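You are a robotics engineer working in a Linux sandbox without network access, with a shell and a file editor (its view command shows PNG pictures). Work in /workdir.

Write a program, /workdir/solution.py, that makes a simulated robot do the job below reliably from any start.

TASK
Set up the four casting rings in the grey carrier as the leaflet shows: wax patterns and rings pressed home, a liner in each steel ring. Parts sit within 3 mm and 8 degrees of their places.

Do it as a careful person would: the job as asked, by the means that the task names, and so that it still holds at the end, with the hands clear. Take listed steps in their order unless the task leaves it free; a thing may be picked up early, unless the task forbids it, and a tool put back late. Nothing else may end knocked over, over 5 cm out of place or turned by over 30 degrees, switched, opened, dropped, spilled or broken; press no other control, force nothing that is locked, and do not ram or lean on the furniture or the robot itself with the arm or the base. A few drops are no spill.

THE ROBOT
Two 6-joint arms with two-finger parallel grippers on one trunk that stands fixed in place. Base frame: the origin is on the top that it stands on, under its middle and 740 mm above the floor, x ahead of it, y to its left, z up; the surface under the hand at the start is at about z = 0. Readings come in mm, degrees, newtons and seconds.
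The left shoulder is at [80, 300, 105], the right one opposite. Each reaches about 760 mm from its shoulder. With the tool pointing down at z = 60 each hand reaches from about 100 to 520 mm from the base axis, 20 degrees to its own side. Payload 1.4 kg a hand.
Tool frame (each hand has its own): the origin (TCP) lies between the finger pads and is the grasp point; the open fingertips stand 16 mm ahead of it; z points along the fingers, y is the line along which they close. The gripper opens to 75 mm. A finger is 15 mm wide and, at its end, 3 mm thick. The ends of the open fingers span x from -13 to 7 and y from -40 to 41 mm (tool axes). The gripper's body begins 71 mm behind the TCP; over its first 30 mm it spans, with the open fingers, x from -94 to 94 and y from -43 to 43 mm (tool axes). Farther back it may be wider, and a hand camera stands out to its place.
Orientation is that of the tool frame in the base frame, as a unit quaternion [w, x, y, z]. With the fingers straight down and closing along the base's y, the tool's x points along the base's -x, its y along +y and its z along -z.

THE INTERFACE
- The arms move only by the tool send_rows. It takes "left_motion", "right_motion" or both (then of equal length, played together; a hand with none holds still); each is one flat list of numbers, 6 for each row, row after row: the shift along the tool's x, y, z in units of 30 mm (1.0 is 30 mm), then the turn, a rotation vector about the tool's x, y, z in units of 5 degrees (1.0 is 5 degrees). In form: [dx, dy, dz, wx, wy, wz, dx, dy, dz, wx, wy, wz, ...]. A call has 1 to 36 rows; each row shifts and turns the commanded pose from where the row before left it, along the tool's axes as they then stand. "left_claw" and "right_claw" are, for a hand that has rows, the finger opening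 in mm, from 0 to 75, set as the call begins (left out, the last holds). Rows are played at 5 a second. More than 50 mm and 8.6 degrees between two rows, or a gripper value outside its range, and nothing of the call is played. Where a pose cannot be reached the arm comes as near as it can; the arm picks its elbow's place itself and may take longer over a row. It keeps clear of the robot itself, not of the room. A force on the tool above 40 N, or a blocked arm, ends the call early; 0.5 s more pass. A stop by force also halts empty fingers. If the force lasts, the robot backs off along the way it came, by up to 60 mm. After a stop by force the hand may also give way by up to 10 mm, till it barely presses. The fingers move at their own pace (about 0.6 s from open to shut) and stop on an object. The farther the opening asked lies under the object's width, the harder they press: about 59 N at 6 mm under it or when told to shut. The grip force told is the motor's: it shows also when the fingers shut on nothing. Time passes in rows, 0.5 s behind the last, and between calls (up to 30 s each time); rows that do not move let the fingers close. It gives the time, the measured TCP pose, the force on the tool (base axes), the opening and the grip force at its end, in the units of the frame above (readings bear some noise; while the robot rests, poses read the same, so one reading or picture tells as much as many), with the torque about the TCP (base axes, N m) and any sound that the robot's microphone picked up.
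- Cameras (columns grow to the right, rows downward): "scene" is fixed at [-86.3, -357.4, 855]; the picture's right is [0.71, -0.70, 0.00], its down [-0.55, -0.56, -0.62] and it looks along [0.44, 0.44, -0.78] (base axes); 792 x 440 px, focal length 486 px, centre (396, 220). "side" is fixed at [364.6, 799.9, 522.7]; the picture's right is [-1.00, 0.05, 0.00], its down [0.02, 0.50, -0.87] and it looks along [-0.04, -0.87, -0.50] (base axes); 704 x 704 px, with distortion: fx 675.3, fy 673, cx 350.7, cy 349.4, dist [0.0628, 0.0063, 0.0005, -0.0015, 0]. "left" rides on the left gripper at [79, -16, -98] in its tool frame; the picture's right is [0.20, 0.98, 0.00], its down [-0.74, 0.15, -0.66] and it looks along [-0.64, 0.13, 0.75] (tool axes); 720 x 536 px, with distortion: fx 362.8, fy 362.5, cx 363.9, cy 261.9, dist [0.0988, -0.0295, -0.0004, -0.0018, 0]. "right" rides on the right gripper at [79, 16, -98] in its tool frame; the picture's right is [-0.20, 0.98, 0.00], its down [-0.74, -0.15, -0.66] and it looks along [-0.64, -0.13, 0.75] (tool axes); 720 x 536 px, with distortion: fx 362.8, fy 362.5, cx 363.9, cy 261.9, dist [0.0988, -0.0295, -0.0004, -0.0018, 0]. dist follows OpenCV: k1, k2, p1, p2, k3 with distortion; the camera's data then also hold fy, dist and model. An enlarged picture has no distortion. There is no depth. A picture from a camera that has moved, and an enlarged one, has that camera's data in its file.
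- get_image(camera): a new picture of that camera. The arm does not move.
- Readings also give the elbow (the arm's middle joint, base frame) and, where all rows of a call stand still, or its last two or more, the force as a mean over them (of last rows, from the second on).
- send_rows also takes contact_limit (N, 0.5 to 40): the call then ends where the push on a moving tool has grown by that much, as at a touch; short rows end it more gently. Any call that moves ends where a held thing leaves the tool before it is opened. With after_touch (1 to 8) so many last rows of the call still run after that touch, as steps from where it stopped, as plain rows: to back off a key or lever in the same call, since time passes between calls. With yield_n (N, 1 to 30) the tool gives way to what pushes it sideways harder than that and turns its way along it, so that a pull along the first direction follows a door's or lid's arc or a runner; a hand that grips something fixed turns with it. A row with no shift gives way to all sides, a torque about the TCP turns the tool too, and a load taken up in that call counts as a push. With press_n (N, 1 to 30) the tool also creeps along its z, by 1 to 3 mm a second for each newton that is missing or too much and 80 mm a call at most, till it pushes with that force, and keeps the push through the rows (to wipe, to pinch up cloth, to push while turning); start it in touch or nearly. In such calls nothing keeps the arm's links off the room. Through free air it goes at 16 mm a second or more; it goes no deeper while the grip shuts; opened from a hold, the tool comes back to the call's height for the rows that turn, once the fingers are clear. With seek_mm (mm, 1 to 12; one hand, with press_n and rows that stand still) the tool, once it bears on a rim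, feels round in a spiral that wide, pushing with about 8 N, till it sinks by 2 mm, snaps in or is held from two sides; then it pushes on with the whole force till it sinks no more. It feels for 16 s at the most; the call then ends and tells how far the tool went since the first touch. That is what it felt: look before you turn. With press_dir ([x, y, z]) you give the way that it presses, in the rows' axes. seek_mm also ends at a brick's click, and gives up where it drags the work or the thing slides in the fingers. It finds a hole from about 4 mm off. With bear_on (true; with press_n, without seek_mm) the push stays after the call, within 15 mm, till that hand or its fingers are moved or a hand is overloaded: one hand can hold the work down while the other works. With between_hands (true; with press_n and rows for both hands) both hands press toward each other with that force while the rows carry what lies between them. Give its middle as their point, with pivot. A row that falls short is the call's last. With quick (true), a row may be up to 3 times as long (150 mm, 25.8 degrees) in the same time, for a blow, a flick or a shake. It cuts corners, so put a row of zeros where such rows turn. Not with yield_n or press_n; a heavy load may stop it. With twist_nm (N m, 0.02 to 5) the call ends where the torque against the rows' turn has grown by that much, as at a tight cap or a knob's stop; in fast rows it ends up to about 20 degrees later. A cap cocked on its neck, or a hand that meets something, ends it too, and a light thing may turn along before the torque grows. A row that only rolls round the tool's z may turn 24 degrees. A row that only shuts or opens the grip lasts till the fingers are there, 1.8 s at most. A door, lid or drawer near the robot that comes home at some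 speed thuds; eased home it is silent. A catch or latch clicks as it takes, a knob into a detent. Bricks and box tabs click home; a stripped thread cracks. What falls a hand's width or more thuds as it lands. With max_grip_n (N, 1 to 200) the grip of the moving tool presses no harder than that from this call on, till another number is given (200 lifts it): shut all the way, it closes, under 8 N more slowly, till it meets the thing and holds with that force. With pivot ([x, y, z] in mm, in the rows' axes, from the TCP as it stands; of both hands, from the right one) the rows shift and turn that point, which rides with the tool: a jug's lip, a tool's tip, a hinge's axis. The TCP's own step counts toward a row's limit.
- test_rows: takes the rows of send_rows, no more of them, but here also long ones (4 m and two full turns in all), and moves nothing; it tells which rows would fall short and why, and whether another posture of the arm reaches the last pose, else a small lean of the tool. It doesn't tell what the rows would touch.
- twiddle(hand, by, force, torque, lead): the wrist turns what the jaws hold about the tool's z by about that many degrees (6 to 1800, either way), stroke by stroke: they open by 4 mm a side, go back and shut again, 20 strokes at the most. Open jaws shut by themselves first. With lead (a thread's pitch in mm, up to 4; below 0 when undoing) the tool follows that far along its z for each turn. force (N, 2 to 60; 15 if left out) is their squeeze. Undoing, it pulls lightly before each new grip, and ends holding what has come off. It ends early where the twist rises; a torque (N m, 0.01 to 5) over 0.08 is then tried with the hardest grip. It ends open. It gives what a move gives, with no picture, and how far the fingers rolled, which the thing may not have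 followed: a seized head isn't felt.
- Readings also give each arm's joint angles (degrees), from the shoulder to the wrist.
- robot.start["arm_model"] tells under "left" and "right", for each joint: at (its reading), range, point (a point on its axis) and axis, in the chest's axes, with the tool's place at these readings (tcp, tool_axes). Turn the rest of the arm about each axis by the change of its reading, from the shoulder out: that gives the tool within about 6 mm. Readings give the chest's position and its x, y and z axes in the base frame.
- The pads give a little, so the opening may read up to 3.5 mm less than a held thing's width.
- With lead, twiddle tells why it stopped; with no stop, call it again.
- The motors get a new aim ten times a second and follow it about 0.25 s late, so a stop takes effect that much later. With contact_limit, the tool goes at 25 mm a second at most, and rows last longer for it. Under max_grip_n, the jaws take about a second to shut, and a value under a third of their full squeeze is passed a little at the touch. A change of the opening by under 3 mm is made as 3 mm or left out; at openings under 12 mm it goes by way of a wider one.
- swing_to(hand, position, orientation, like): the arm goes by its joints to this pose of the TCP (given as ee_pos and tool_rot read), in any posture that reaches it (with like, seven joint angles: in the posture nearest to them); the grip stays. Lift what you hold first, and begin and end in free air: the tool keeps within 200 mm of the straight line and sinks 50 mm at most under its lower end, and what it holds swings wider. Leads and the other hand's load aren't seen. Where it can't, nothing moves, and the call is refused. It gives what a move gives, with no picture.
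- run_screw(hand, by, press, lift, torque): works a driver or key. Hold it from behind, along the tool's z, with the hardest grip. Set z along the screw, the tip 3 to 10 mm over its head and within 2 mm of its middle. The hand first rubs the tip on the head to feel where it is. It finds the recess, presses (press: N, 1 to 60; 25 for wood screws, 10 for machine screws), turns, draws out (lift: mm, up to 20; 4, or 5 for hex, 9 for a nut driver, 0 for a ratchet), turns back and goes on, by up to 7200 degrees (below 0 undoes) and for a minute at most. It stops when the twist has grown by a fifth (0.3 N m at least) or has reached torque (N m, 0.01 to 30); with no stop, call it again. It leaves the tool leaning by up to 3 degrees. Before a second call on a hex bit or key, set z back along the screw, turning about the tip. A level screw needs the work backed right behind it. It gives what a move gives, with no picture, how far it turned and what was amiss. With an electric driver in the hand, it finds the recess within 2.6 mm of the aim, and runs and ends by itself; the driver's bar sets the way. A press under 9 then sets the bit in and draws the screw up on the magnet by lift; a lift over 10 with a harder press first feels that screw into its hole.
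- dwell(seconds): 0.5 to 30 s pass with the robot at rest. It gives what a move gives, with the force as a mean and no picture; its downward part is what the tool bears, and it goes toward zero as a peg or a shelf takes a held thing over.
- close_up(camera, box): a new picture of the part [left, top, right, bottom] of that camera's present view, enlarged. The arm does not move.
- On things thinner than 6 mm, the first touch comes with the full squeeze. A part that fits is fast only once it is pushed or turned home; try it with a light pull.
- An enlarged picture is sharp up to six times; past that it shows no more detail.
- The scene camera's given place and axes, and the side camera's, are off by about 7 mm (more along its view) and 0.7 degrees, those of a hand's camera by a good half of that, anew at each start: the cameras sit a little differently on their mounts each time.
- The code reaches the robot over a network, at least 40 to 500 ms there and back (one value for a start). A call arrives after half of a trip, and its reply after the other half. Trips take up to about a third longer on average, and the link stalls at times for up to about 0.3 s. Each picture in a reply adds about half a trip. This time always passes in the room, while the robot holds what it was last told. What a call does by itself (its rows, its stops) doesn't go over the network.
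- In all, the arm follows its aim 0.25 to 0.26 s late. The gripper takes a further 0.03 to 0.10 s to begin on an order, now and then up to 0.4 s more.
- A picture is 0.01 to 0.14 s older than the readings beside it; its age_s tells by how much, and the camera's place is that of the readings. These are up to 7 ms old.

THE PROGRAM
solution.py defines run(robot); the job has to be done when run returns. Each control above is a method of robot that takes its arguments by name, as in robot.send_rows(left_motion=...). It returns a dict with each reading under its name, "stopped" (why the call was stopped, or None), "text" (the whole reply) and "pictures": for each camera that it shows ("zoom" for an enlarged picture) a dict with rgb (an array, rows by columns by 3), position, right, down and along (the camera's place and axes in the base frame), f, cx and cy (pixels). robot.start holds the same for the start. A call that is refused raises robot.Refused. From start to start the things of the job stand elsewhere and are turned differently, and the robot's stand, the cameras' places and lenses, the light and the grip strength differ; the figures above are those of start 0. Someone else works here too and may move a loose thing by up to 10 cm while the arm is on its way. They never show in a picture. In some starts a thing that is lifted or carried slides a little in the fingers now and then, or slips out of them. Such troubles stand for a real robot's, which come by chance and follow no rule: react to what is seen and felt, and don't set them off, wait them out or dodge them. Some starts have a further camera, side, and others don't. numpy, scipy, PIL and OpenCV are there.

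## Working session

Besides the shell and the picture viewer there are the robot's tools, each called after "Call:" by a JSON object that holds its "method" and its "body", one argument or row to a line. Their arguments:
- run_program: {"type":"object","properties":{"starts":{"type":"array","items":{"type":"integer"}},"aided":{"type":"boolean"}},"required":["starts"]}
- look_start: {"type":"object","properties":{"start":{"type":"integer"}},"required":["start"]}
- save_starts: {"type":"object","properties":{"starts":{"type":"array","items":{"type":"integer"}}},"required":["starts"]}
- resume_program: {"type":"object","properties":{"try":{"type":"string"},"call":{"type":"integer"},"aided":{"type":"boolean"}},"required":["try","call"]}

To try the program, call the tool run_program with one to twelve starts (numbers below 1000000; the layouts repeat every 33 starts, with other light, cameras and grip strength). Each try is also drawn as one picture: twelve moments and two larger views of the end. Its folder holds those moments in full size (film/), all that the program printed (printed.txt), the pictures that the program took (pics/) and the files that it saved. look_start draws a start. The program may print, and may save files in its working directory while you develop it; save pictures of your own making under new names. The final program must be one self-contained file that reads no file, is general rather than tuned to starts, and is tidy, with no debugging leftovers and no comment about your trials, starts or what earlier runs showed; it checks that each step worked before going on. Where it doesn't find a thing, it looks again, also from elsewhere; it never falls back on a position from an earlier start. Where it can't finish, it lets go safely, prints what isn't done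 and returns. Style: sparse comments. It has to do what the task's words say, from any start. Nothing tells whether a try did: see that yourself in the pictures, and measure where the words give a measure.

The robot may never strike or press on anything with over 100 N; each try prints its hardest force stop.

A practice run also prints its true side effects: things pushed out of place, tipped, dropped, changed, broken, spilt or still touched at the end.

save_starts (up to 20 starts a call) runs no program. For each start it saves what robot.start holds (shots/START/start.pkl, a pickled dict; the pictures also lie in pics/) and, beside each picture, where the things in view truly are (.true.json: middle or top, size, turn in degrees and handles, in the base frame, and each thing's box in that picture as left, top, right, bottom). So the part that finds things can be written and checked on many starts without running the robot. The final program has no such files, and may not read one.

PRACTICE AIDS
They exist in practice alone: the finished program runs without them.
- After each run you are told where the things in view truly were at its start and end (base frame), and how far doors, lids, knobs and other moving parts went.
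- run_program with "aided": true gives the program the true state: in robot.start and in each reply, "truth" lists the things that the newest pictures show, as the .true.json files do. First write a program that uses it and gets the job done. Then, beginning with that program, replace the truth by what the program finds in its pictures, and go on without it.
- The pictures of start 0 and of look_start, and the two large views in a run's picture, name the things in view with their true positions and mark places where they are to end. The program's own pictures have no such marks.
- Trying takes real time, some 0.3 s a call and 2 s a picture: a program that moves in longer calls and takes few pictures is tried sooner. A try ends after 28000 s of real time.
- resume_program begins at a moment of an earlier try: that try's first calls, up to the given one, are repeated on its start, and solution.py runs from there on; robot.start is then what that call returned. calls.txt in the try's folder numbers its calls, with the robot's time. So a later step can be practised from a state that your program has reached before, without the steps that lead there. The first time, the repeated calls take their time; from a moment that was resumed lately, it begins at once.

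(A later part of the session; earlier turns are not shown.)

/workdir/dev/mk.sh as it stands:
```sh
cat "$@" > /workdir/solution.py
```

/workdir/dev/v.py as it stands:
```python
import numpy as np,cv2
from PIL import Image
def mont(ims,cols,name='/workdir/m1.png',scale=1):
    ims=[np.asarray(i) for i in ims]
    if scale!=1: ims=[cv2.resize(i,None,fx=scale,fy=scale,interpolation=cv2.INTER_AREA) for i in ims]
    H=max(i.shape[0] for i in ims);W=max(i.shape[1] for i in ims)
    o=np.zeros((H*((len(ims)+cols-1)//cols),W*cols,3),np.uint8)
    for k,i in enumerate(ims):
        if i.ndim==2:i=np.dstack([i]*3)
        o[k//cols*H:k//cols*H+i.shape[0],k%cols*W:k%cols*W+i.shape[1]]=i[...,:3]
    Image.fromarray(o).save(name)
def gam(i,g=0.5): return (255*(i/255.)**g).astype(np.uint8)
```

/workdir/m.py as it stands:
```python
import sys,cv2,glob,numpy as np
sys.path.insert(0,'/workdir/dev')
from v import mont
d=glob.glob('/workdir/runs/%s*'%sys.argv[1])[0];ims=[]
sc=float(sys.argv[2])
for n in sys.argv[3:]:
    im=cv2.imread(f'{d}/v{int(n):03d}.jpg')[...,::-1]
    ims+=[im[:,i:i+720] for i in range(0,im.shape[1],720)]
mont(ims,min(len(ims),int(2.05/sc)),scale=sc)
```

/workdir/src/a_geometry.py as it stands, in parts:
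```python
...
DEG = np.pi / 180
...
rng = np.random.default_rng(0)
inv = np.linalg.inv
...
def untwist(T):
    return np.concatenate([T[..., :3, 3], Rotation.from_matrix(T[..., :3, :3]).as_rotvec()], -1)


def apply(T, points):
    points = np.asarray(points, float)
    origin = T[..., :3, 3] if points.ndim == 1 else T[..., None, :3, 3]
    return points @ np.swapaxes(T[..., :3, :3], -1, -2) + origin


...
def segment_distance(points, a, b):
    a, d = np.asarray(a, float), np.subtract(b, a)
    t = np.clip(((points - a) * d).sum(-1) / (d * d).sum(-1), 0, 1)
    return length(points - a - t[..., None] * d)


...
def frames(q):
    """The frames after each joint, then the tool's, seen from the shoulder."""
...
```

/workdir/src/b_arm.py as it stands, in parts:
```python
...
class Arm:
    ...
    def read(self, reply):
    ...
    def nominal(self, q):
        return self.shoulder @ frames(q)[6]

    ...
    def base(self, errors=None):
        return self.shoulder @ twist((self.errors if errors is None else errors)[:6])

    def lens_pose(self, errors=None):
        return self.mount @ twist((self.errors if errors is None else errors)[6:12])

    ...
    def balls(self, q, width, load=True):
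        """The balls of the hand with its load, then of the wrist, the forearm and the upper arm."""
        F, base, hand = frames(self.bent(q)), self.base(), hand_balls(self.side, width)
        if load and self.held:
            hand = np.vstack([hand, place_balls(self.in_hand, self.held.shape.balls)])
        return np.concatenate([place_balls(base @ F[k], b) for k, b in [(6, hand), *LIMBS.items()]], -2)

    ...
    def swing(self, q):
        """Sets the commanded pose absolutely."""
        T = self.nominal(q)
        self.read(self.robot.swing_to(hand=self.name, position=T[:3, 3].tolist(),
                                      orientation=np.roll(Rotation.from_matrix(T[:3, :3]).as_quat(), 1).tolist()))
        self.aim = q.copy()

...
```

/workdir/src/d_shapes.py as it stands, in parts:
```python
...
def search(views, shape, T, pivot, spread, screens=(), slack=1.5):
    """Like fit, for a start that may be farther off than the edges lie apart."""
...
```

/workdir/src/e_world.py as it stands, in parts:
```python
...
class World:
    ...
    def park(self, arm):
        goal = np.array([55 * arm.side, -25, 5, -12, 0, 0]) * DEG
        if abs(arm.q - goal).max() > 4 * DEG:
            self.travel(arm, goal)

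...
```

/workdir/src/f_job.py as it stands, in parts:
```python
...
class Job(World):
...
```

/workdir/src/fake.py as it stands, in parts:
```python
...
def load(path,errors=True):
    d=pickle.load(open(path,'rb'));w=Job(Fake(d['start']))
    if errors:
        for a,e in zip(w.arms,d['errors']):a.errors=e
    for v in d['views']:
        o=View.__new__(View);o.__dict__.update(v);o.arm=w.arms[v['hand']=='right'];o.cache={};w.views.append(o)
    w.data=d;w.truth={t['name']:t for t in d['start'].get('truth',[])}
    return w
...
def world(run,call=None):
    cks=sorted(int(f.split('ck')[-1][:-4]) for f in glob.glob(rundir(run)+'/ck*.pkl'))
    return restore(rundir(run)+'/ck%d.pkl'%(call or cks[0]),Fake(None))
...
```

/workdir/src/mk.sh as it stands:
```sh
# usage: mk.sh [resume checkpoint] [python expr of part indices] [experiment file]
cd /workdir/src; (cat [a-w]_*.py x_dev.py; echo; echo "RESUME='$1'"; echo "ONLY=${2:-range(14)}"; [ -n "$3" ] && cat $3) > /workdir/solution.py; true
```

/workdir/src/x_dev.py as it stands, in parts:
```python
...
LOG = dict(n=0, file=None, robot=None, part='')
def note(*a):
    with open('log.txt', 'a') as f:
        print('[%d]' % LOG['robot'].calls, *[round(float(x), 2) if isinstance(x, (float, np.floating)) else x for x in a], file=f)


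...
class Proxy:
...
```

```bash
cd /workdir; grep -v -e anchor -e '^  ' -e '^$' runs/025_start0/log.txt | cut -c1-700
```

```text
[376] ===== small steel ring t=0
[381] #1 inspect share 0.94
[381] plan small steel ring worth 20.3 right tilt 38 False
[384] #2 pregrasp share 0.90
[385] short ["right hand out of reach, approached as far as the arm can: row 1 (row 1: the arm would meet the robot's body; short by 14.0 mm and 2.0 degrees)", "right joints allow a turn about the tool's z of: [0.0, -10.0]"] [ 94.2 -30.3  61.7 -38.8 -35.9 104.3] [ 93.5 -22.1  71.6 -58.5 -34.6 105.9]
[387] Traceback (most recent call last):
<run_path>.Setback: the arm fell short
[387] ===== green silicone ring t=22
[391] #3 inspect share 0.79
[391] plan green silicone ring worth 16.6 right tilt 38 False
[393] #4 pregrasp share 0.72
[395] grasp miss True [ 0.5 -1.  -0.3 -0.1 -0.2 -0.2] -0.11
[397] width 28.6 40.0
[399] #5 in hand share 0.64 [-2.3 -0.7 -2.  -2.3  3.9 -0.4]
[399] fitting 13.43 tilt 48
[402] #7 sight share 0.50 [ 0.3  0.2  0.1  0.2 -0.5 -0.2]
[405] witness [ 26.6 179.   86.8] 0.48
[407] #10 sight share 0.58 [-0.3  0.1  0.6  0.1 -0.3  0.1]
[407] off hover [ 0.3 -0.  -0.8  0.1  0.6 -0. ]
[408] lowered 0.69 [ 0.5 -1.1 -4.3]
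[409] at end [ 0.1 -0.7  0.8]
[413] #13 review share 0.79 [-0.4  0.1  2.5] 0.11
[413] press plan 12.72 right 0.0
[418] #15 review share 0.79 [-1.   0.4  2.3] 1.13
[420] line up True
[422] touch -0.62 [ 0.9  0.3 -0.1]
[423]    force [-1.7 -2.8  5.8] [0.5 0.3 1.5]
[424] pressed 8 [0.4 0.  0.5]
[425]    force [-2.1 -3.1 11.8] [0.7 0.2 0.7]
[426] pressed 15 [-0.3  0.7  0.2]
[427] !! send_rows None ['heard: snap']
[427]    force [-0.2  0.5 21.3] [ 1.6  0.3 -1. ]
[428] pressed 23 [-0.2  0.8 -0.7]
[429] #16 pressed share 0.00
[431] #18 review share 0.74 [-0.9  0.3  1. ] 1.37
[431] ===== yellow silicone ring t=121
[435] #19 inspect share 0.68
[435] plan yellow silicone ring worth 18.0 right tilt 15 False
[437] #20 pregrasp share 0.63
[441] grasp miss True [ 0.7 -0.2 -0.2  0.2 -0.2  4.1] 0.01
[443] width 33.0 45.0
[445] #21 in hand share 0.67 [-0.8 -0.2  1.  -0.4 -0.3  2.6]
[445] fitting 14.99 tilt 15
[447] #23 sight share 0.93 [-0.3 -0.3  2.3 -0.2  0.5 -0.1]
[450] witness [-106.2  233.5  167.5] 0.41
[452] #26 sight share 0.58 [ 1.5  1.  -2.4 -0.3  1.3 -0.2]
[452] off hover [-4.3  0.9  0.   0.4  1.5 -0. ]
[456] line up True
[458] #29 sight share 0.59 [ 0.5  0.8 -0.7  0.6  0.   0.6]
[458] off hover [-0.8  0.3 -1.2 -0.6  1.2 -0. ]
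[459] lowered 0.63 [-1.7 -1.2 -4.4]
[460] at end [-0.8 -0.2 -1.5]
[464] #32 review share 0.65 [ 0.  -0.1  2.4] 0.31
[464] press plan 10.2 left 0.0
[467] #34 review share 0.76 [-0.4  0.4  2.2] 1.12
[471] line up True
[472] touch 0.18 [-0.1  0.3  0.7]
[473]    force [-0.8 -0.1  6. ] [-0.7 -0.6  1.9]
[474] pressed 8 [-0.4  0.1  0.4]
[475]    force [ 0.9 -2.6 13.6] [-0.7 -0.7  1.2]
[476] pressed 15 [-0.5 -0.2  0.3]
[477] !! send_rows None ['heard: snap']
[477]    force [ 0.9 -0.6 20.9] [-0.3  0.  -0.7]
[478] pressed 23 [-0.7  0.1 -0.8]
[479] #35 pressed share 0.00
[481] #37 review share 0.82 [-0.7  0.3  0.8] 1.07
```

```bash
cd /workdir; cat > /tmp/x.py <<'E'
def run(robot):
    import re
    robot = LOG['robot'] = Proxy(robot)
    w = Job(robot)
    for arm in w.arms:
        arm.swing(np.r_[arm.q[0], 0, 0, -20 * DEG, 0, arm.q[5]])
    for arm in w.arms:
        w.park(arm)
    out = []
    def probe(arm, qs):
        P = arm.nominal(np.vstack([arm.aim, qs]))
        rows = untwist(inv(P[:-1]) @ P[1:]) / np.repeat([30, 5 * DEG], 3)
        try:
            return robot.r.test_rows(**{arm.name + '_motion': rows.ravel().tolist()})['text']
        except robot.Refused as e:
            return 'REFUSED ' + str(e)
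    t0 = time.time()
    for n in range(900):
        if time.time() - t0 > 420:
            break
        arm = w.arms[n % 2]
        while True:
            q = rng.uniform([-20, -70, -10, -150, -85, -115], [140, 80, 84, -3, 85, 115]) * DEG
            q[0] *= -arm.side
            T = arm.nominal(q)
            if 0 < T[2, 3] < 250 and T[2, 2] < -.3 and -40 < T[0, 3] < 330 and T[1, 3] * arm.side > -200:
                break
        qs = np.linspace(arm.aim, q, 31)[1:]
        text = probe(arm, qs)
        if n < 12:
            note(n, q / DEG, text[:500])
        out.append((arm.side, qs, text))
    pickle.dump(out, open('probe.pkl', 'wb'))
E
sh src/mk.sh "" "[]" /tmp/x.py
```

```text
(no output)
```

Call:
{"method": "run_program", "body": {
  "starts": [0]
}}

```text
start 0: the program ran to its end; ended at 68 s after 904 calls; force stops 0; side effects: none; picture: runs/026_start0/film.png
truly, at the start (base frame, mm): ring carrier middle [255.0, 19.0, 7.0], turned -95.0 degrees; red sprue base middle [139.0, 183.0, 11.0], turned 15.0 degrees; small ring liner middle [411.0, -13.0, 25.0], turned -34.0 degrees; green sprue base middle [348.0, 161.0, 11.0], turned -32.0 degrees; yellow sprue base middle [270.0, 302.0, 11.0], turned 79.0 degrees; blue sprue base middle [249.0, 145.0, 11.0], turned -90.0 degrees; large ring liner middle [410.0, -181.0, 25.0], turned -113.0 degrees; red wax pattern middle [361.0, 310.0, 4.0], turned -158.0 degrees; small steel ring middle [183.0, -115.0, 17.0], turned -75.0 degrees; green wax pattern middle [554.0, 286.0, 4.0], turned 41.0 degrees; green silicone ring middle [385.0, -84.0, 20.0], turned 52.0 degrees; yellow wax pattern middle [409.0, 51.0, 6.0], turned -55.0 degrees; yellow silicone ring middle [207.0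, -226.0, 27.0], turned -127.0 degrees; blue wax pattern middle [440.0, 285.0, 7.0], turned 82.0 degrees; large steel ring middle [403.0, -268.0, 27.0], turned -160.0 degrees; green post middle [442.0, -338.0, 53.0], turned -90.0 degrees
truly, at the end (base frame, mm): ring carrier middle [255.0, 19.0, 7.0], turned -95.0 degrees; red sprue base middle [139.0, 183.0, 11.0], turned 15.0 degrees; small ring liner middle [411.0, -13.0, 25.0], turned -34.0 degrees; green sprue base middle [348.0, 161.0, 11.0], turned -32.0 degrees; yellow sprue base middle [270.0, 302.0, 11.0], turned 79.0 degrees; blue sprue base middle [249.0, 145.0, 11.0], turned -90.0 degrees; large ring liner middle [410.0, -181.0, 25.0], turned -113.0 degrees; red wax pattern middle [361.0, 310.0, 4.0], turned -158.0 degrees; small steel ring middle [183.0, -115.0, 17.0], turned -75.0 degrees; green wax pattern middle [554.0, 286.0, 4.0], turned 41.0 degrees; green silicone ring middle [385.0, -84.0, 20.0], turned 52.0 degrees; yellow wax pattern middle [409.0, 51.0, 6.0], turned -55.0 degrees; yellow silicone ring middle [207.0, -226.0, 27.0], turned -127.0 degrees; blue wax pattern middle [440.0, 285.0, 7.0], turned 82.0 degrees; large steel ring middle [403.0, -268.0, 27.0], turned -160.0 degrees; black mounting plate middle [249.0, -450.0, 6.0], turned -90.0 degrees
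```

```bash
cd /workdir; cut -c1-520 runs/026_start0/log.txt | head -30; python3 - <<'E'
import pickle,re,collections
d=pickle.load(open('/workdir/runs/026_start0/probe.pkl','rb'))
c=collections.Counter()
for s,qs,t in d:
    for m in set(re.findall(r'\(row \d+: ([^;)]*)',t)): c[re.sub(r'[\d.]+','#',m)]+=1
print(len(d),c)
E
```

```text
[4] 0 [-78.5 -12.4  83.7  -5.8  31.5  34.6] left hand would fall short: row 15, 16, 17, 18, 19, 20, 21, 22, 23, 24, 25, 26, 27, 28, 29, 30 (row 15: the arm would meet the robot's body; short by 5.0 mm and 2.0 degrees; no clear posture reaches the last pose from here)
[4] 1 [ 75.1 -19.3  26.8 -19.1 -46.4  28.3] every row is in reach
[4] 2 [-109.6   14.1   17.1  -89.3   54.1   29.1] left hand would fall short: row 29, 30 (row 29: the arm would meet the robot's body; short by 26.0 mm and 2.0 degrees; no clear posture reaches the last pose from here; it does with the tool turned by [-7.0, 6.0, -29.0] degrees about the base axes)
[4] 3 [121.    6.6  22.4  -3.7 -31.3 -73. ] right hand would fall short: row 27, 28, 29, 30 (row 27: the arm would meet the robot's body; short by 8.0 mm and 2.0 degrees; no clear posture reaches the last pose from here; it does with the tool turned by [11.0, 3.0, 9.0] degrees about the base axes)
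[4] 4 [  8.2 -59.5  71.7 -56.8  -0.6 -77.4] every row is in reach
[4] 5 [ 87.8 -22.3  56.8 -82.3   1.3  66.6] every row is in reach
[4] 6 [-115.    -6.4   82.1   -6.8    0.6   58.3] left hand would fall short: row 15, 16, 17, 18, 19, 20, 21, 22, 23, 24, 25, 26, 27 (row 15: the arm would meet the robot's body; short by 18.0 mm and 5.0 degrees; no clear posture reaches the last pose from here)
[4] 7 [ 47.8  17.9   1.5 -12.7  31.3  74.5] every row is in reach
[4] 8 [ -1.8 -23.1  57.3 -17.5 -26.9 -60. ] left hand would fall short: row 28, 29, 30 (row 28: the arm would meet the robot's body; short by 9.0 mm and 3.0 degrees; no clear posture reaches the last pose from here)
[4] 9 [ 69.3 -11.9  48.6 -63.  -27.1 -45.3] every row is in reach
[4] 10 [ 18.1   2.5   7.2  -7.2  67.6 106. ] every row is in reach
[4] 11 [ 24.9  39.6  43.4 -17.7  -8.9 -21.5] every row is in reach
900 Counter({"the arm would meet the robot's body": 332, 'the arm would meet the other arm': 2})
```

```bash
cd /workdir; cat > /tmp/t2.py <<'E'
exec(open('/workdir/src/fake.py').read())
import re
d=pickle.load(open('/workdir/runs/026_start0/probe.pkl','rb'))
good=[];bad=[];lastgood=[]
for s,qs,t in d:
    if 'REFUSED' in t: continue
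    if s<0: qs=qs*[-1,1,1,1,-1,-1]
    m=re.search(r"\(row (\d+): the arm would meet the robot's body; short by ([\d.]+) mm",t)
    if m:
        k=int(m.group(1))-1
        bad.append(qs[k]);lastgood.append(qs[k-1]);good+=list(qs[:k])
    elif 'every row' in t: good+=list(qs)
good,bad,lastgood=map(np.array,(good,bad,lastgood))
pickle.dump((good,bad,lastgood),open('/tmp/gb.pkl','wb'))
w=world('023',319);arm=w.arms[0];arm.errors=np.zeros(30)
def feats(q):
    b=arm.balls(q,75,False);p,r=b[...,:3],b[...,3]
    F=[arm.base()@f for f in frames(q)[1:3]];sh,el=F[0][...,None,:3,3],F[1][...,None,:3,3]
    f={'mast':segment_distance(p,(0,0,0),(-200,0,700))-r,'trunk':segment_distance(p,(0,0,0),(0,0,105))-r,
       'foot':(segment_distance(p,(60,300,0),(60,300,105))-r)[...,:-10],'upper':(segment_distance(p,sh,el)-r)[...,:-10],
       'ofoot':segment_distance(p,(60,-300,0),(60,-300,105))-r}
    return f
G,B=feats(good),feats(bad)
for k in G:
    print(k,'good min pct',np.percentile(G[k].min(-1),[0,.1,1,5]),'bad',np.percentile(B[k].min(-1),[0,10,25,50,75]))
M=np.array([B[k].min(-1) for k in G]).T;I=np.array([B[k].argmin(-1) for k in G]).T
for i in range(0,len(bad),9): print(bad[i]/DEG,M[i].round(0),I[i],arm.nominal(bad[i])[:3,3].round(0))
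E
python3 /tmp/t2.py
```

```text
mast good min pct [ 17.29  35.83  72.04 145.16] bad [ -5.74  25.71  43.61 177.77 234.63]
trunk good min pct [ 17.29  32.17  66.7  136.01] bad [-11.37  20.59  44.49 166.88 242.08]
foot good min pct [36.9  54.43 68.96 89.5 ] bad [ 27.37  54.45  61.31  71.78 132.05]
upper good min pct [28.14 33.06 45.23 63.6 ] bad [ 21.3   30.58  39.58  50.67 101.88]
ofoot good min pct [ 86.49 136.1  225.96 323.63] bad [ 97.99 210.45 279.36 418.78 498.42]
[-11.52 -19.12  44.95  -8.29  16.32  16.8 ] [271. 265.  65.  31. 550.] [75 89  0 75 75] [134. 320.  88.]
[-47.8  -21.43  55.5  -24.76  28.24  74.03] [165. 156.  69.  51. 432.] [75 75 47 47 77] [164. 247.  28.]
[-90.81   7.99  50.1  -43.49  46.74 -91.65] [ 46.  21. 144. 143. 276.] [77 77 44 44 77] [208.  99.  39.]
[-75.94 -20.02  65.98 -72.1   58.81  12.1 ] [141. 120.  81.  88. 344.] [76 76 75 75 77] [237. 160.  49.]
[-11.64 -31.9   56.86 -29.65   9.47 -48.36] [272. 264.  71.  51. 533.] [89 89 46 46 44] [187. 335.  46.]
[-129.04  -53.95   78.27  -71.06   38.05  -34.24] [ 90.  87.  72.  67. 362.] [45 23 75 79  5] [49. 93. 58.]
[-39.35 -24.8   44.87 -20.31 -25.13 -30.51] [194. 176.  59.  30. 415.] [10 44 75 75 44] [123. 183.  83.]
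[-84.12   6.26  35.98 -26.02 -25.19 -26.06] [ 37.  26.  99.  68. 253.] [44 52 75 75 77] [ 24. 128.  35.]
[-81.42  21.68  22.46  -9.65   0.14  67.42] [ 34.  45. 147. 141. 221.] [75 46  1  7 77] [ 48. 111.  34.]
[-62.33 -41.72  43.11 -19.43   7.56   4.53] [197. 181.  67.  34. 422.] [42 40 75 75 44] [133. 200. 115.]
[-74.77 -64.92  73.69 -33.21  47.39 -84.29] [192. 186.  57.  43. 451.] [77 77 67 66 77] [231. 251.  97.]
[ 8.48  0.32 50.8  -7.94 28.11 34.28] [275. 264.  42.  34. 542.] [75 75  0 75 75] [ 88. 361.  71.]
[-35.97 -47.01  67.11 -40.95 -27.7   37.78] [147. 139.  77.  63. 407.] [ 0  0 47 47  0] [ 97. 148.  50.]
[-73.63 -41.06  48.07  -6.14  17.13  31.43] [187. 190.  61.  51. 431.] [77 44 19 75 77] [102. 254.  95.]
[-79.5   11.14  52.66 -24.68  35.86 -18.69] [ 98.  85.  75.  45. 329.] [77 77 36 75 77] [181. 247.  41.]
[-34.27 -24.66  40.56  -7.85 -10.51  25.75] [205. 192.  66.  47. 462.] [ 0  6  7 13 40] [107. 209. 109.]
[  7.25 -23.99  49.92 -42.89   0.41  -1.53] [251. 267.  60.  42. 560.] [84 88 75 75 88] [245. 326.  50.]
[-109.73    6.97    2.91   -5.59   30.38  -88.58] [  2.  91. 253. 201. 257.] [76 45 44 44  1] [ 78. -12. 190.]
[ 28.79 -39.9   49.37  -8.68  24.63  27.35] [183. 246.  60.  30. 535.] [84 86 75 75 84] [ 88. 373.  93.]
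[-78.04   0.79  41.08 -15.78  16.27 -15.29] [121.  94.  85.  44. 300.] [77 77  0 75 77] [139. 208.  62.]
[ 24.5  -43.42  42.8   -8.06   0.33   3.09] [187. 246.  77.  28. 538.] [84 86 13 75 86] [129. 330. 115.]
[-25.3   12.07  43.08 -19.45  29.35   7.57] [267. 260.  75.  29. 504.] [89 89 75 75 76] [183. 327.  42.]
[ 13.97 -43.77  44.4  -16.91  26.98   2.94] [215. 255.  62.  21. 552.] [84 87 75 75 87] [143. 396. 126.]
[-27.6  -33.45  45.4  -26.98  20.04   8.78] [267. 259.  55.  35. 523.] [89 89 75 75 50] [212. 278.  97.]
[-84.36 -55.28  41.27  -8.57 -11.19  22.43] [167. 192.  65.  47. 462.] [44 44 19 13 44] [ 19. 217. 141.]
[-25.22 -52.99  65.98 -54.89 -17.52  15.06] [223. 214.  64.  55. 444.] [75 75 75 75  0] [199. 167.  68.]
[-29.36  30.11  36.9  -12.22  -9.57  36.08] [199. 185.  65.  79. 430.] [ 0 75  1 13 75] [114. 209.  26.]
[  5.29  -6.57  53.38 -17.14  38.62  63.  ] [269. 261.  71.  60. 533.] [75 75 75 47 75] [124. 379.  41.]
[-35.86 -37.38  61.25 -23.55  41.75 -78.87] [264. 256.  66.  51. 488.] [89 89 44 44 77] [224. 358. 101.]
[-56.81  16.81  35.2  -15.61 -13.54 -51.67] [136. 123.  98. 102. 345.] [44 44  0 18 77] [126. 190.  22.]
[-30.8  -31.77  43.16 -12.63  32.02  15.45] [266. 258.  65.  23. 514.] [89 89 75 75 77] [182. 318. 118.]
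[-52.59 -15.98  48.61 -16.06  10.39 -45.01] [204. 191.  64.  45. 409.] [44 44 24 30 77] [163. 265.  64.]
[ 22.39   7.96  51.3  -21.08   6.61 -28.64] [283. 275.  27.  43. 566.] [89 89  0 75 89] [ 97. 359.  24.]
[-86.36   6.82  30.22 -64.22  18.5   33.55] [ 28.  14. 257. 200. 181.] [75 75 75 79 44] [112. -57.  38.]
[-114.71   -8.24    8.95   -5.4    27.44    7.67] [  3. 106. 183.  98. 350.] [77  4 75 75 45] [ 40.  86. 196.]
[ -4.63 -43.68  44.85  -9.74  27.18  20.18] [265. 265.  63.  25. 557.] [83 88 75 75 89] [142. 356. 118.]
[-30.43 -54.2   74.85 -47.04 -44.68 -97.81] [193. 180.  74.  57. 427.] [44 45 67 67  5] [155. 145.  32.]
```

```bash
cd /workdir; cat > /tmp/t3.py <<'E'
exec(open('/workdir/src/fake.py').read())
from scipy.optimize import minimize
good,bad,lastgood=pickle.load(open('/tmp/gb.pkl','rb'))
w=world('023',319);arm=w.arms[0];arm.errors=np.zeros(30)
extra=np.array([[-94.2,-30.3,61.7,-38.8,35.9,-104.3]])*DEG
# probe points: tool frame x,y,z ; link3 ; link2
def pts(q):
    F=[arm.base()@f for f in frames(q)]
    return F
def prep(q):
    F=pts(q);return dict(T=F[6],L3=F[3],L2=F[2],sh=F[1][:,None,:3,3],el=F[2][:,None,:3,3],L1=F[1])
b=arm.balls(good,75,False)
near=np.minimum(segment_distance(b[...,:3],(0,0,0),(-100,0,350)).min(-1)-50,segment_distance(b[...,:-10,:3],(60,300,0),(60,300,250)).min(-1))<150
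G,B=prep(good[near]),prep(bad);print(near.sum(),len(bad))
x0=np.array([0,40,10,20, -44,40,-70,45, -44,0,-150,45, 85,-16,-105,30, 60,0,-74,45, -85,40,-70,20,  0,0,120,70, 45, 50,50,105.])
def gaps(D,x):
    s=x[:24].reshape(6,4)
    hand=np.array([s[0],s[0]*[1,-1,1,1],s[1],s[1]*[1,-1,1,1],s[2],s[3],s[5],s[5]*[1,-1,1,1]])
    p=np.concatenate([apply(D['T'],hand[:,:3]),apply(D['L3'],np.array([s[4,:3],[0,0,0]]))],1);r=np.r_[hand[:,3],s[4,3],45]
    g=[segment_distance(p,(x[24],0,-50),(x[25],0,x[26]))-x[27],segment_distance(p,(0,0,0),(-200,0,700))-x[28],
       segment_distance(p,(60,300,0),(60,300,x[31]))-x[29],segment_distance(p,D['sh'],D['el'])-x[30]]
    return np.stack(g,1)-r
def loss(x,t):
    sm=lambda g:-t*np.log(np.exp(-np.clip(g,-200,400).reshape(len(g),-1)/t).sum(-1))
    return np.logaddexp(0,-sm(gaps(G,x))/t).sum()+np.logaddexp(0,sm(gaps(B,x))/t).sum()+(((x-x0)/40)**2).sum()*.5
x=x0
for t in (6,3):
    x=minimize(loss,x,args=(t,),method='L-BFGS-B',options=dict(maxiter=70,eps=.01)).x
    g,bb=gaps(G,x).min((1,2)),gaps(B,x).min((1,2))
    print(t,x.round(0));print('good',np.percentile(g,[0,.3,1,3]),'bad',np.percentile(bb,[50,90,97,100]), gaps(prep(extra),x).min(), np.unravel_index(gaps(prep(extra),x).argmin(),(4,10)))
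import collections
print(collections.Counter([np.unravel_index(a.argmin(),a.shape) for a in gaps(B,x)]).most_common())
E
python3 /tmp/t3.py 2>&1 | sed 's/np.int64//g'
```

```text
18955 332
6 [   8.   60.   11.   -9.   -4.   40.  -57.   29.  -47.   11. -163.   44.   92.  -15. -108.   14.   83.  -23.  -75.   10.  -78.   51.  -59.   17.  -54.  -20.   39.   66.
   30.   56.   28.   96.]
good [-15.46   2.67   8.66  16.32] bad [ 1.71 12.52 25.26 46.14] 30.559415357269216 ((2), (7))
3 [   4.   53.   -7.    3.   -5.   40.  -65.   28.  -42.    6. -165.   41.   88.  -15. -111.   14.   81.  -20.  -74.   10.  -73.   43.  -61.   23.  -74.  -10.   45.   60.
   34.   59.   35.   99.]
good [-15.72  -0.9    4.22  11.94] bad [-1.68  7.68 20.77 43.62] 28.430120734912844 ((2), (7))
[(((3), (5)), 66), (((2), (5)), 42), (((2), (2)), 29), (((2), (0)), 21), (((2), (3)), 18), (((2), (7)), 18), (((1), (8)), 16), (((0), (7)), 16), (((2), (1)), 16), (((0), (1)), 12), (((0), (8)), 10), (((0), (3)), 9), (((0), (5)), 8), (((0), (4)), 7), (((1), (3)), 6), (((2), (6)), 6), (((1), (9)), 5), (((1), (7)), 5), (((1), (4)), 5), (((2), (4)), 4), (((1), (5)), 4), (((0), (6)), 3), (((3), (9)), 1), (((1), (0)), 1), (((0), (9)), 1), (((1), (1)), 1), (((0), (2)), 1), (((1), (6)), 1)]
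```

```bash
cd /workdir; cat > /tmp/t3.py <<'E'
exec(open('/workdir/src/fake.py').read())
import re
from scipy.optimize import minimize
d=pickle.load(open('/workdir/runs/026_start0/probe.pkl','rb'))
w=world('023',319)
for a in w.arms:a.errors=np.zeros(30)
D={1:([],[]),-1:([],[])}
for s,qs,t in d:
    if 'REFUSED' in t: continue
    m=re.search(r"\(row (\d+): the arm would meet the robot's body; short by ([\d.]+) mm",t)
    if m:
        k=int(m.group(1))-1
        D[s][1].append(qs[k]);D[s][0].extend(qs[max(0,k-4):k])
    elif 'every row' in t: D[s][0].extend(qs[-6:])
def feats(arm,q,width=75):
    b=arm.balls(q,width,False);p,r=b[...,:3],b[...,3];s=arm.side
    F=[arm.base()@f for f in frames(q)[1:3]];sh,el=F[0][...,None,:3,3],F[1][...,None,:3,3]
    return {'mast':segment_distance(p,(0,0,0),(-200,0,700))-r,'trunk':segment_distance(p,(0,0,0),(0,0,60))-r,
       'foot':(segment_distance(p,(60,300*s,0),(60,300*s,90))-r)[...,:-10],'upper':(segment_distance(p,sh,el)-r)[...,:-10],
       'beam':(segment_distance(p,(0,300*s,0),(0,-300*s,0))-r)[...,:-10],
       'beam2':(segment_distance(p,(0,300*s,105),(0,-300*s,105))-r)[...,:-10]}
ex=np.array([[94.2,-30.3,61.7,-38.8,-35.9,104.3]])*DEG
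print({k:(v.min().round(),v.argmin()) for k,v in feats(w.arms[1],ex,52).items()})
for arm in w.arms:
    G,B=(feats(arm,np.array(x)) for x in D[arm.side])
    print(arm.name,{k:np.percentile(G[k].min(-1),[0,.3,2]).round() for k in G})
    M=np.array([B[k].min(-1) for k in G]).T;I=np.array([B[k].argmin(-1) for k in G]).T
    un=(M[:,0]>45)&(M[:,1]>55)&(M[:,2]>70)&(M[:,3]>55)
    for i in np.flatnonzero(un): print(D[arm.side][1][i]/DEG,M[i].round(0),I[i],arm.nominal(D[arm.side][1][i])[:3,3].round(0))
E
python3 /tmp/t3.py 2>&1 | sed 's/np.int64//g;s/np.float64//g'
```

```text
{'mast': ((97.0), (77)), 'trunk': ((132.0), (77)), 'foot': ((101.0), (54)), 'upper': ((83.0), (54)), 'beam': ((90.0), (44)), 'beam2': ((44.0), (64))}
left {'mast': array([17., 30., 54.]), 'trunk': array([17., 44., 65.]), 'foot': array([40., 52., 68.]), 'upper': array([28., 31., 38.]), 'beam': array([-0., 38., 69.]), 'beam2': array([-24.,  -8.,  12.])}
[-109.02   -2.34   72.42  -61.56   49.22  -71.9 ] [ 67.  68.  92.  88.  27. -16.] [77 77 44 68 64 68] [168. 143.  12.]
[ -95.74   -5.39   79.84  -84.44   55.45 -107.97] [81. 74. 90. 60. 56.  7.] [77 77 79 79 76 77] [204. 129.  18.]
[-65.16 -14.92  46.79 -15.84 -30.65 -72.01] [126. 118.  87.  67.  66.  27.] [45 45 30 36  0 28] [ 63. 177.  56.]
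[-46.61   9.35  42.63 -22.14 -24.99  13.17] [142. 138. 100.  78.  66.  79.] [ 4 10  1 75  0 18] [ 81. 163.  40.]
[-129.04  -53.95   78.27  -71.06   38.05  -34.24] [90. 93. 72. 67. 32. -9.] [45 11 75 79 10 65] [49. 93. 58.]
[ -6.2    3.68  49.53 -15.11  27.74  58.12] [243. 234.  71.  58. 128. 111.] [75 75 19 37  1 75] [131. 337.  35.]
[-35.97 -47.01  67.11 -40.95 -27.7   37.78] [147. 139.  77.  63.  93.  26.] [ 0  0 47 47  1 75] [ 97. 148.  50.]
[-107.37   -4.91   64.26  -26.01   64.36  -97.84] [ 82.  82.  79.  69.  50. -28.] [77 77 52 52 77 76] [185. 135.  95.]
[-66.35 -53.22  67.34 -44.14  -7.49 -58.94] [158. 154.  84.  67.  94.  35.] [44 44 46 46 28 44] [140. 157.  39.]
[-97.52 -24.98  54.96 -31.09   1.7   95.73] [ 79.  94.  97.  76.  16. -10.] [77 36 41 51  3 61] [  1. 147.  33.]
[-44.63 -25.63  49.67 -22.24 -17.69  13.78] [169. 162.  87.  59.  93.  69.] [ 4  4 31 75  0 18] [ 92. 184.  70.]
[-52.69  -3.35  57.46 -29.34  67.57  74.05] [213. 199.  71.  95. 101. 127.] [76 76 75 75 75 68] [237. 294.  50.]
[-21.62  -8.94  50.34 -20.32  -9.13  58.05] [192. 191.  72.  55. 101. 109.] [75 75 11 37  1 25] [127. 205.  40.]
[  5.29  -6.57  53.38 -17.14  38.62  63.  ] [269. 262.  71.  60. 135. 116.] [75 75 75 47 75 75] [124. 379.  41.]
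[-56.81  16.81  35.2  -15.61 -13.54 -51.67] [136. 124.  98. 102.  90.  87.] [44 44  0 18  4 44] [126. 190.  22.]
[-57.32  17.07  37.7  -13.3   -2.93   9.95] [160. 156.  78.  58.  67.  81.] [44 50  1 75  0 36] [ 99. 210.  41.]
[-81.45   5.92  20.66 -10.38 -21.24 -19.05] [ 46.  91. 163.  81.  97.   0.] [44 44 75 75  5 10] [ 42. 107.  98.]
[-30.43 -54.2   74.85 -47.04 -44.68 -97.81] [193. 187.  82.  57. 102.  57.] [44 44 67 67 40 44] [155. 145.  32.]
[-83.67   7.84  33.32 -13.56   1.53 -36.54] [ 89.  82. 105.  89.  81.  18.] [52 52  0 75 44 44] [106. 167.  55.]
right {'mast': array([19., 30., 55.]), 'trunk': array([38., 48., 64.]), 'foot': array([37., 52., 67.]), 'upper': array([29., 33., 40.]), 'beam': array([ 0., 27., 65.]), 'beam2': array([-15.,  -5.,  13.])}
[ 75.94 -20.02  65.98 -72.1  -58.81 -12.1 ] [141. 145.  81.  88.  98.  76.] [76 76 75 75 75 68] [ 237. -160.   49.]
[ 48.6  -46.11  70.56 -42.46 -21.58  92.1 ] [238. 228.  79.  66. 120. 111.] [64 52 45 66 45 68] [ 232. -259.   40.]
[ 83.49  -4.5   65.6  -46.84 -40.7   73.7 ] [98. 85. 85. 96. 83. 41.] [77 77 45 49 64 68] [ 213. -201.   19.]
[ 74.11 -15.52  56.   -32.94 -20.81  84.26] [144. 141.  97.  82.  96.  77.] [77 77 43 51 45 64] [ 195. -191.   35.]
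[ 22.19 -11.03  62.75 -41.48  40.18 -34.19] [155. 149.  85.  79.  80.  79.] [ 1  1 46 46  0 75] [ 105. -146.   33.]
[ 18.86 -55.7   74.71 -48.3   41.63 -48.3 ] [177. 164.  84.  59. 112.  41.] [ 1  1 67 67 12 75] [ 124. -135.   62.]
[ 37.22   1.31  72.83 -67.25  53.03 -91.27] [107. 106.  92.  88.  32.  75.] [ 0  0 44 79  2 36] [ 71. -92.  12.]
[ 89.9  -46.19  65.21 -29.64 -53.05 -81.93] [141. 164.  72.  60.  43.  40.] [77 75 46 46 75 73] [ 167. -187.   58.]
[101.48 -29.63  65.77 -27.44 -56.78  70.5 ] [101. 119.  77.  69. 106.  19.] [77 77 45 51 64 77] [ 201. -181.  112.]
[-12.66  14.09  56.15 -26.62 -39.51  56.44] [280. 276.  71.  77. 129. 136.] [89 89 45 49 45 39] [ 111. -449.   38.]
[ 80.77  16.05  30.78 -10.06  -9.48 -51.99] [102.  90. 103.  97.  51.  20.] [47 77  0  6  1 75] [  75. -164.   42.]
[ 90.77 -42.24  77.08 -83.93 -43.93  19.8 ] [119. 106.  73.  71. 110.  48.] [45 45 75 79 47 68] [ 184. -109.   58.]
[112.67 -41.75  67.1  -50.87 -33.36 -74.97] [ 77.  74. 108.  94.  35. -12.] [ 1  5 46 46  1 63] [  41. -110.   33.]
```

```bash
cd /workdir; cat >> /tmp/t3.py <<'E'
for th in [(45,65,72,55),(45,70,78,62),(50,75,85,68)]:
    gs,bs=[],[]
    for arm in w.arms:
        for x,o in zip(D[arm.side],(gs,bs)):
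            f=feats(arm,np.array(x));o+=list(np.min([f[k].min(-1)-t for k,t in zip(('mast','trunk','foot','upper'),th)],0))
    gs,bs=np.array(gs),np.array(bs)
    print(th,'bad above 2.5,15,30,45:',[(bs>t).sum() for t in (2.5,15,30,45)],len(bs),'good lost',(gs<2.5).mean().round(2))
E
python3 /tmp/t3.py | tail -3 | sed 's/np.int64//g'; python3 m.py 023 0.5 23 20
```

```text
(45, 65, 72, 55) bad above 2.5,15,30,45: [(22), (7), (0), (0)] 332 good lost 0.19
(45, 70, 78, 62) bad above 2.5,15,30,45: [(13), (4), (0), (0)] 332 good lost 0.24
(50, 75, 85, 68) bad above 2.5,15,30,45: [(7), (1), (0), (0)] 332 good lost 0.3
```

View /workdir/m1.png

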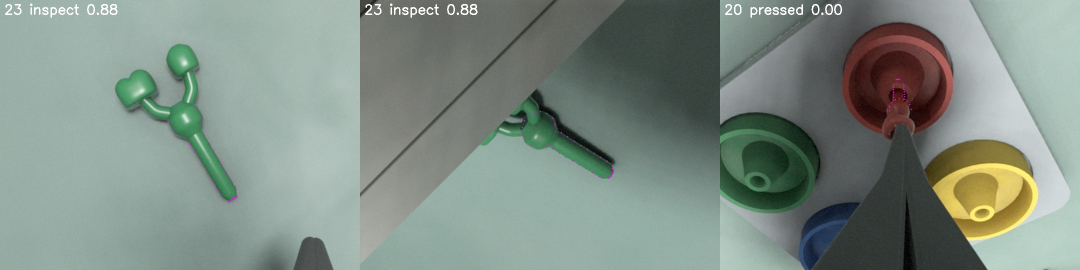

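```bash
cd /workdir; cat > /tmp/t4.py <<'E'
exec(open('/workdir/src/fake.py').read())
FINGERTIP=np.array([6.3,0,14.7])
def find_fingertip(arm, views):
    guess = apply(inv(arm.mount), FINGERTIP)
    guess = np.round(guess[:2] / guess[2] * views[0].f + views[0].centre).astype(int)
    corner = guess - 30
    patch = np.percentile([v.rgb[corner[1]:corner[1] + 60, corner[0]:corner[0] + 60, 1] for v in views], 65, 0)
    patch = cv2.resize(patch, None, fx=4, fy=4)
    dark = patch < np.percentile(patch, [4, 60]).mean()
    blobs = ndimage.label(dark)[0]
    rows, columns = np.nonzero(blobs == np.bincount(blobs[-1], minlength=2)[1:].argmax() + 1)
    top = rows < rows.min() + 16
    return corner + (np.array([columns[top].mean(), rows.min()]) + .5) / 4 - .5, patch, corner
ims=[]
for s in (6,9,10,25):
    w=load(f'/workdir/runs/015_start{s}/out.pkl')
    for arm in w.arms:
        V=[v for v in w.views if v.arm is arm and v.width<1]
        px,patch,corner=find_fingertip(arm,V)
        L=arm.lens_pose();ray=L[:3,:3]@np.r_[(px-V[0].centre)/V[0].f,1]
        p=L[:3,3]+ray*(14.7-L[2,3])/ray[2]
        L=arm.mount;ray=L[:3,:3]@np.r_[(px-V[0].centre)/V[0].f,1]
        p0=L[:3,3]+ray*(14.7-L[2,3])/ray[2]
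        print(s,arm.name,len(V),V[0].rgb.shape,round(V[0].f),px,p,p0,arm.errors[6:9])
        im=np.repeat(patch[...,None],3,2).astype(np.uint8);cv2.circle(im,tuple(np.round((px-corner+.5)*4).astype(int).tolist()),3,(255,0,255),-1);ims.append(im)
mont(ims,8,scale=.7)
E
python3 /tmp/t4.py
```

```text
6 left 51 (540, 720, 3) 381 [364.01 218.38] [ 6.55 -0.54 14.7 ] [ 3.64 -0.01 14.7 ] [-0.11 -2.82 -1.38]
6 right 36 (540, 720, 3) 381 [361.6  219.38] [ 6.8   0.26 14.7 ] [ 3.09  0.55 14.7 ] [-0.4  -4.52  6.73]
9 left 57 (540, 720, 3) 381 [367.86 204.88] [ 5.91 -0.22 14.7 ] [ 9.4   0.14 14.7 ] [-1.51  2.79 -2.38]
9 right 34 (540, 720, 3) 381 [371.99 217.62] [ 5.64  0.93 14.7 ] [ 3.07  4.32 14.7 ] [-3.41 -0.86  4.12]
10 left 45 (540, 720, 3) 381 [367.62 225.38] [ 7.18 -0.53 14.7 ] [ 0.93  1.89 14.7 ] [-1.3  -4.73 -3.33]
10 right 21 (540, 720, 3) 381 [364.16 226.12] [ 6.    0.57 14.7 ] [ 0.03  0.86 14.7 ] [-1.44 -4.46 -1.33]
25 left 45 (540, 720, 3) 381 [356.95 199.38] [ 5.97 -0.49 14.7 ] [10.79 -3.98 14.7 ] [2.3  2.82 5.85]
25 right 26 (540, 720, 3) 381 [351.35 213.62] [ 9.4   0.59 14.7 ] [ 6.21 -2.49 14.7 ] [ 2.   -1.76 -5.35]
```

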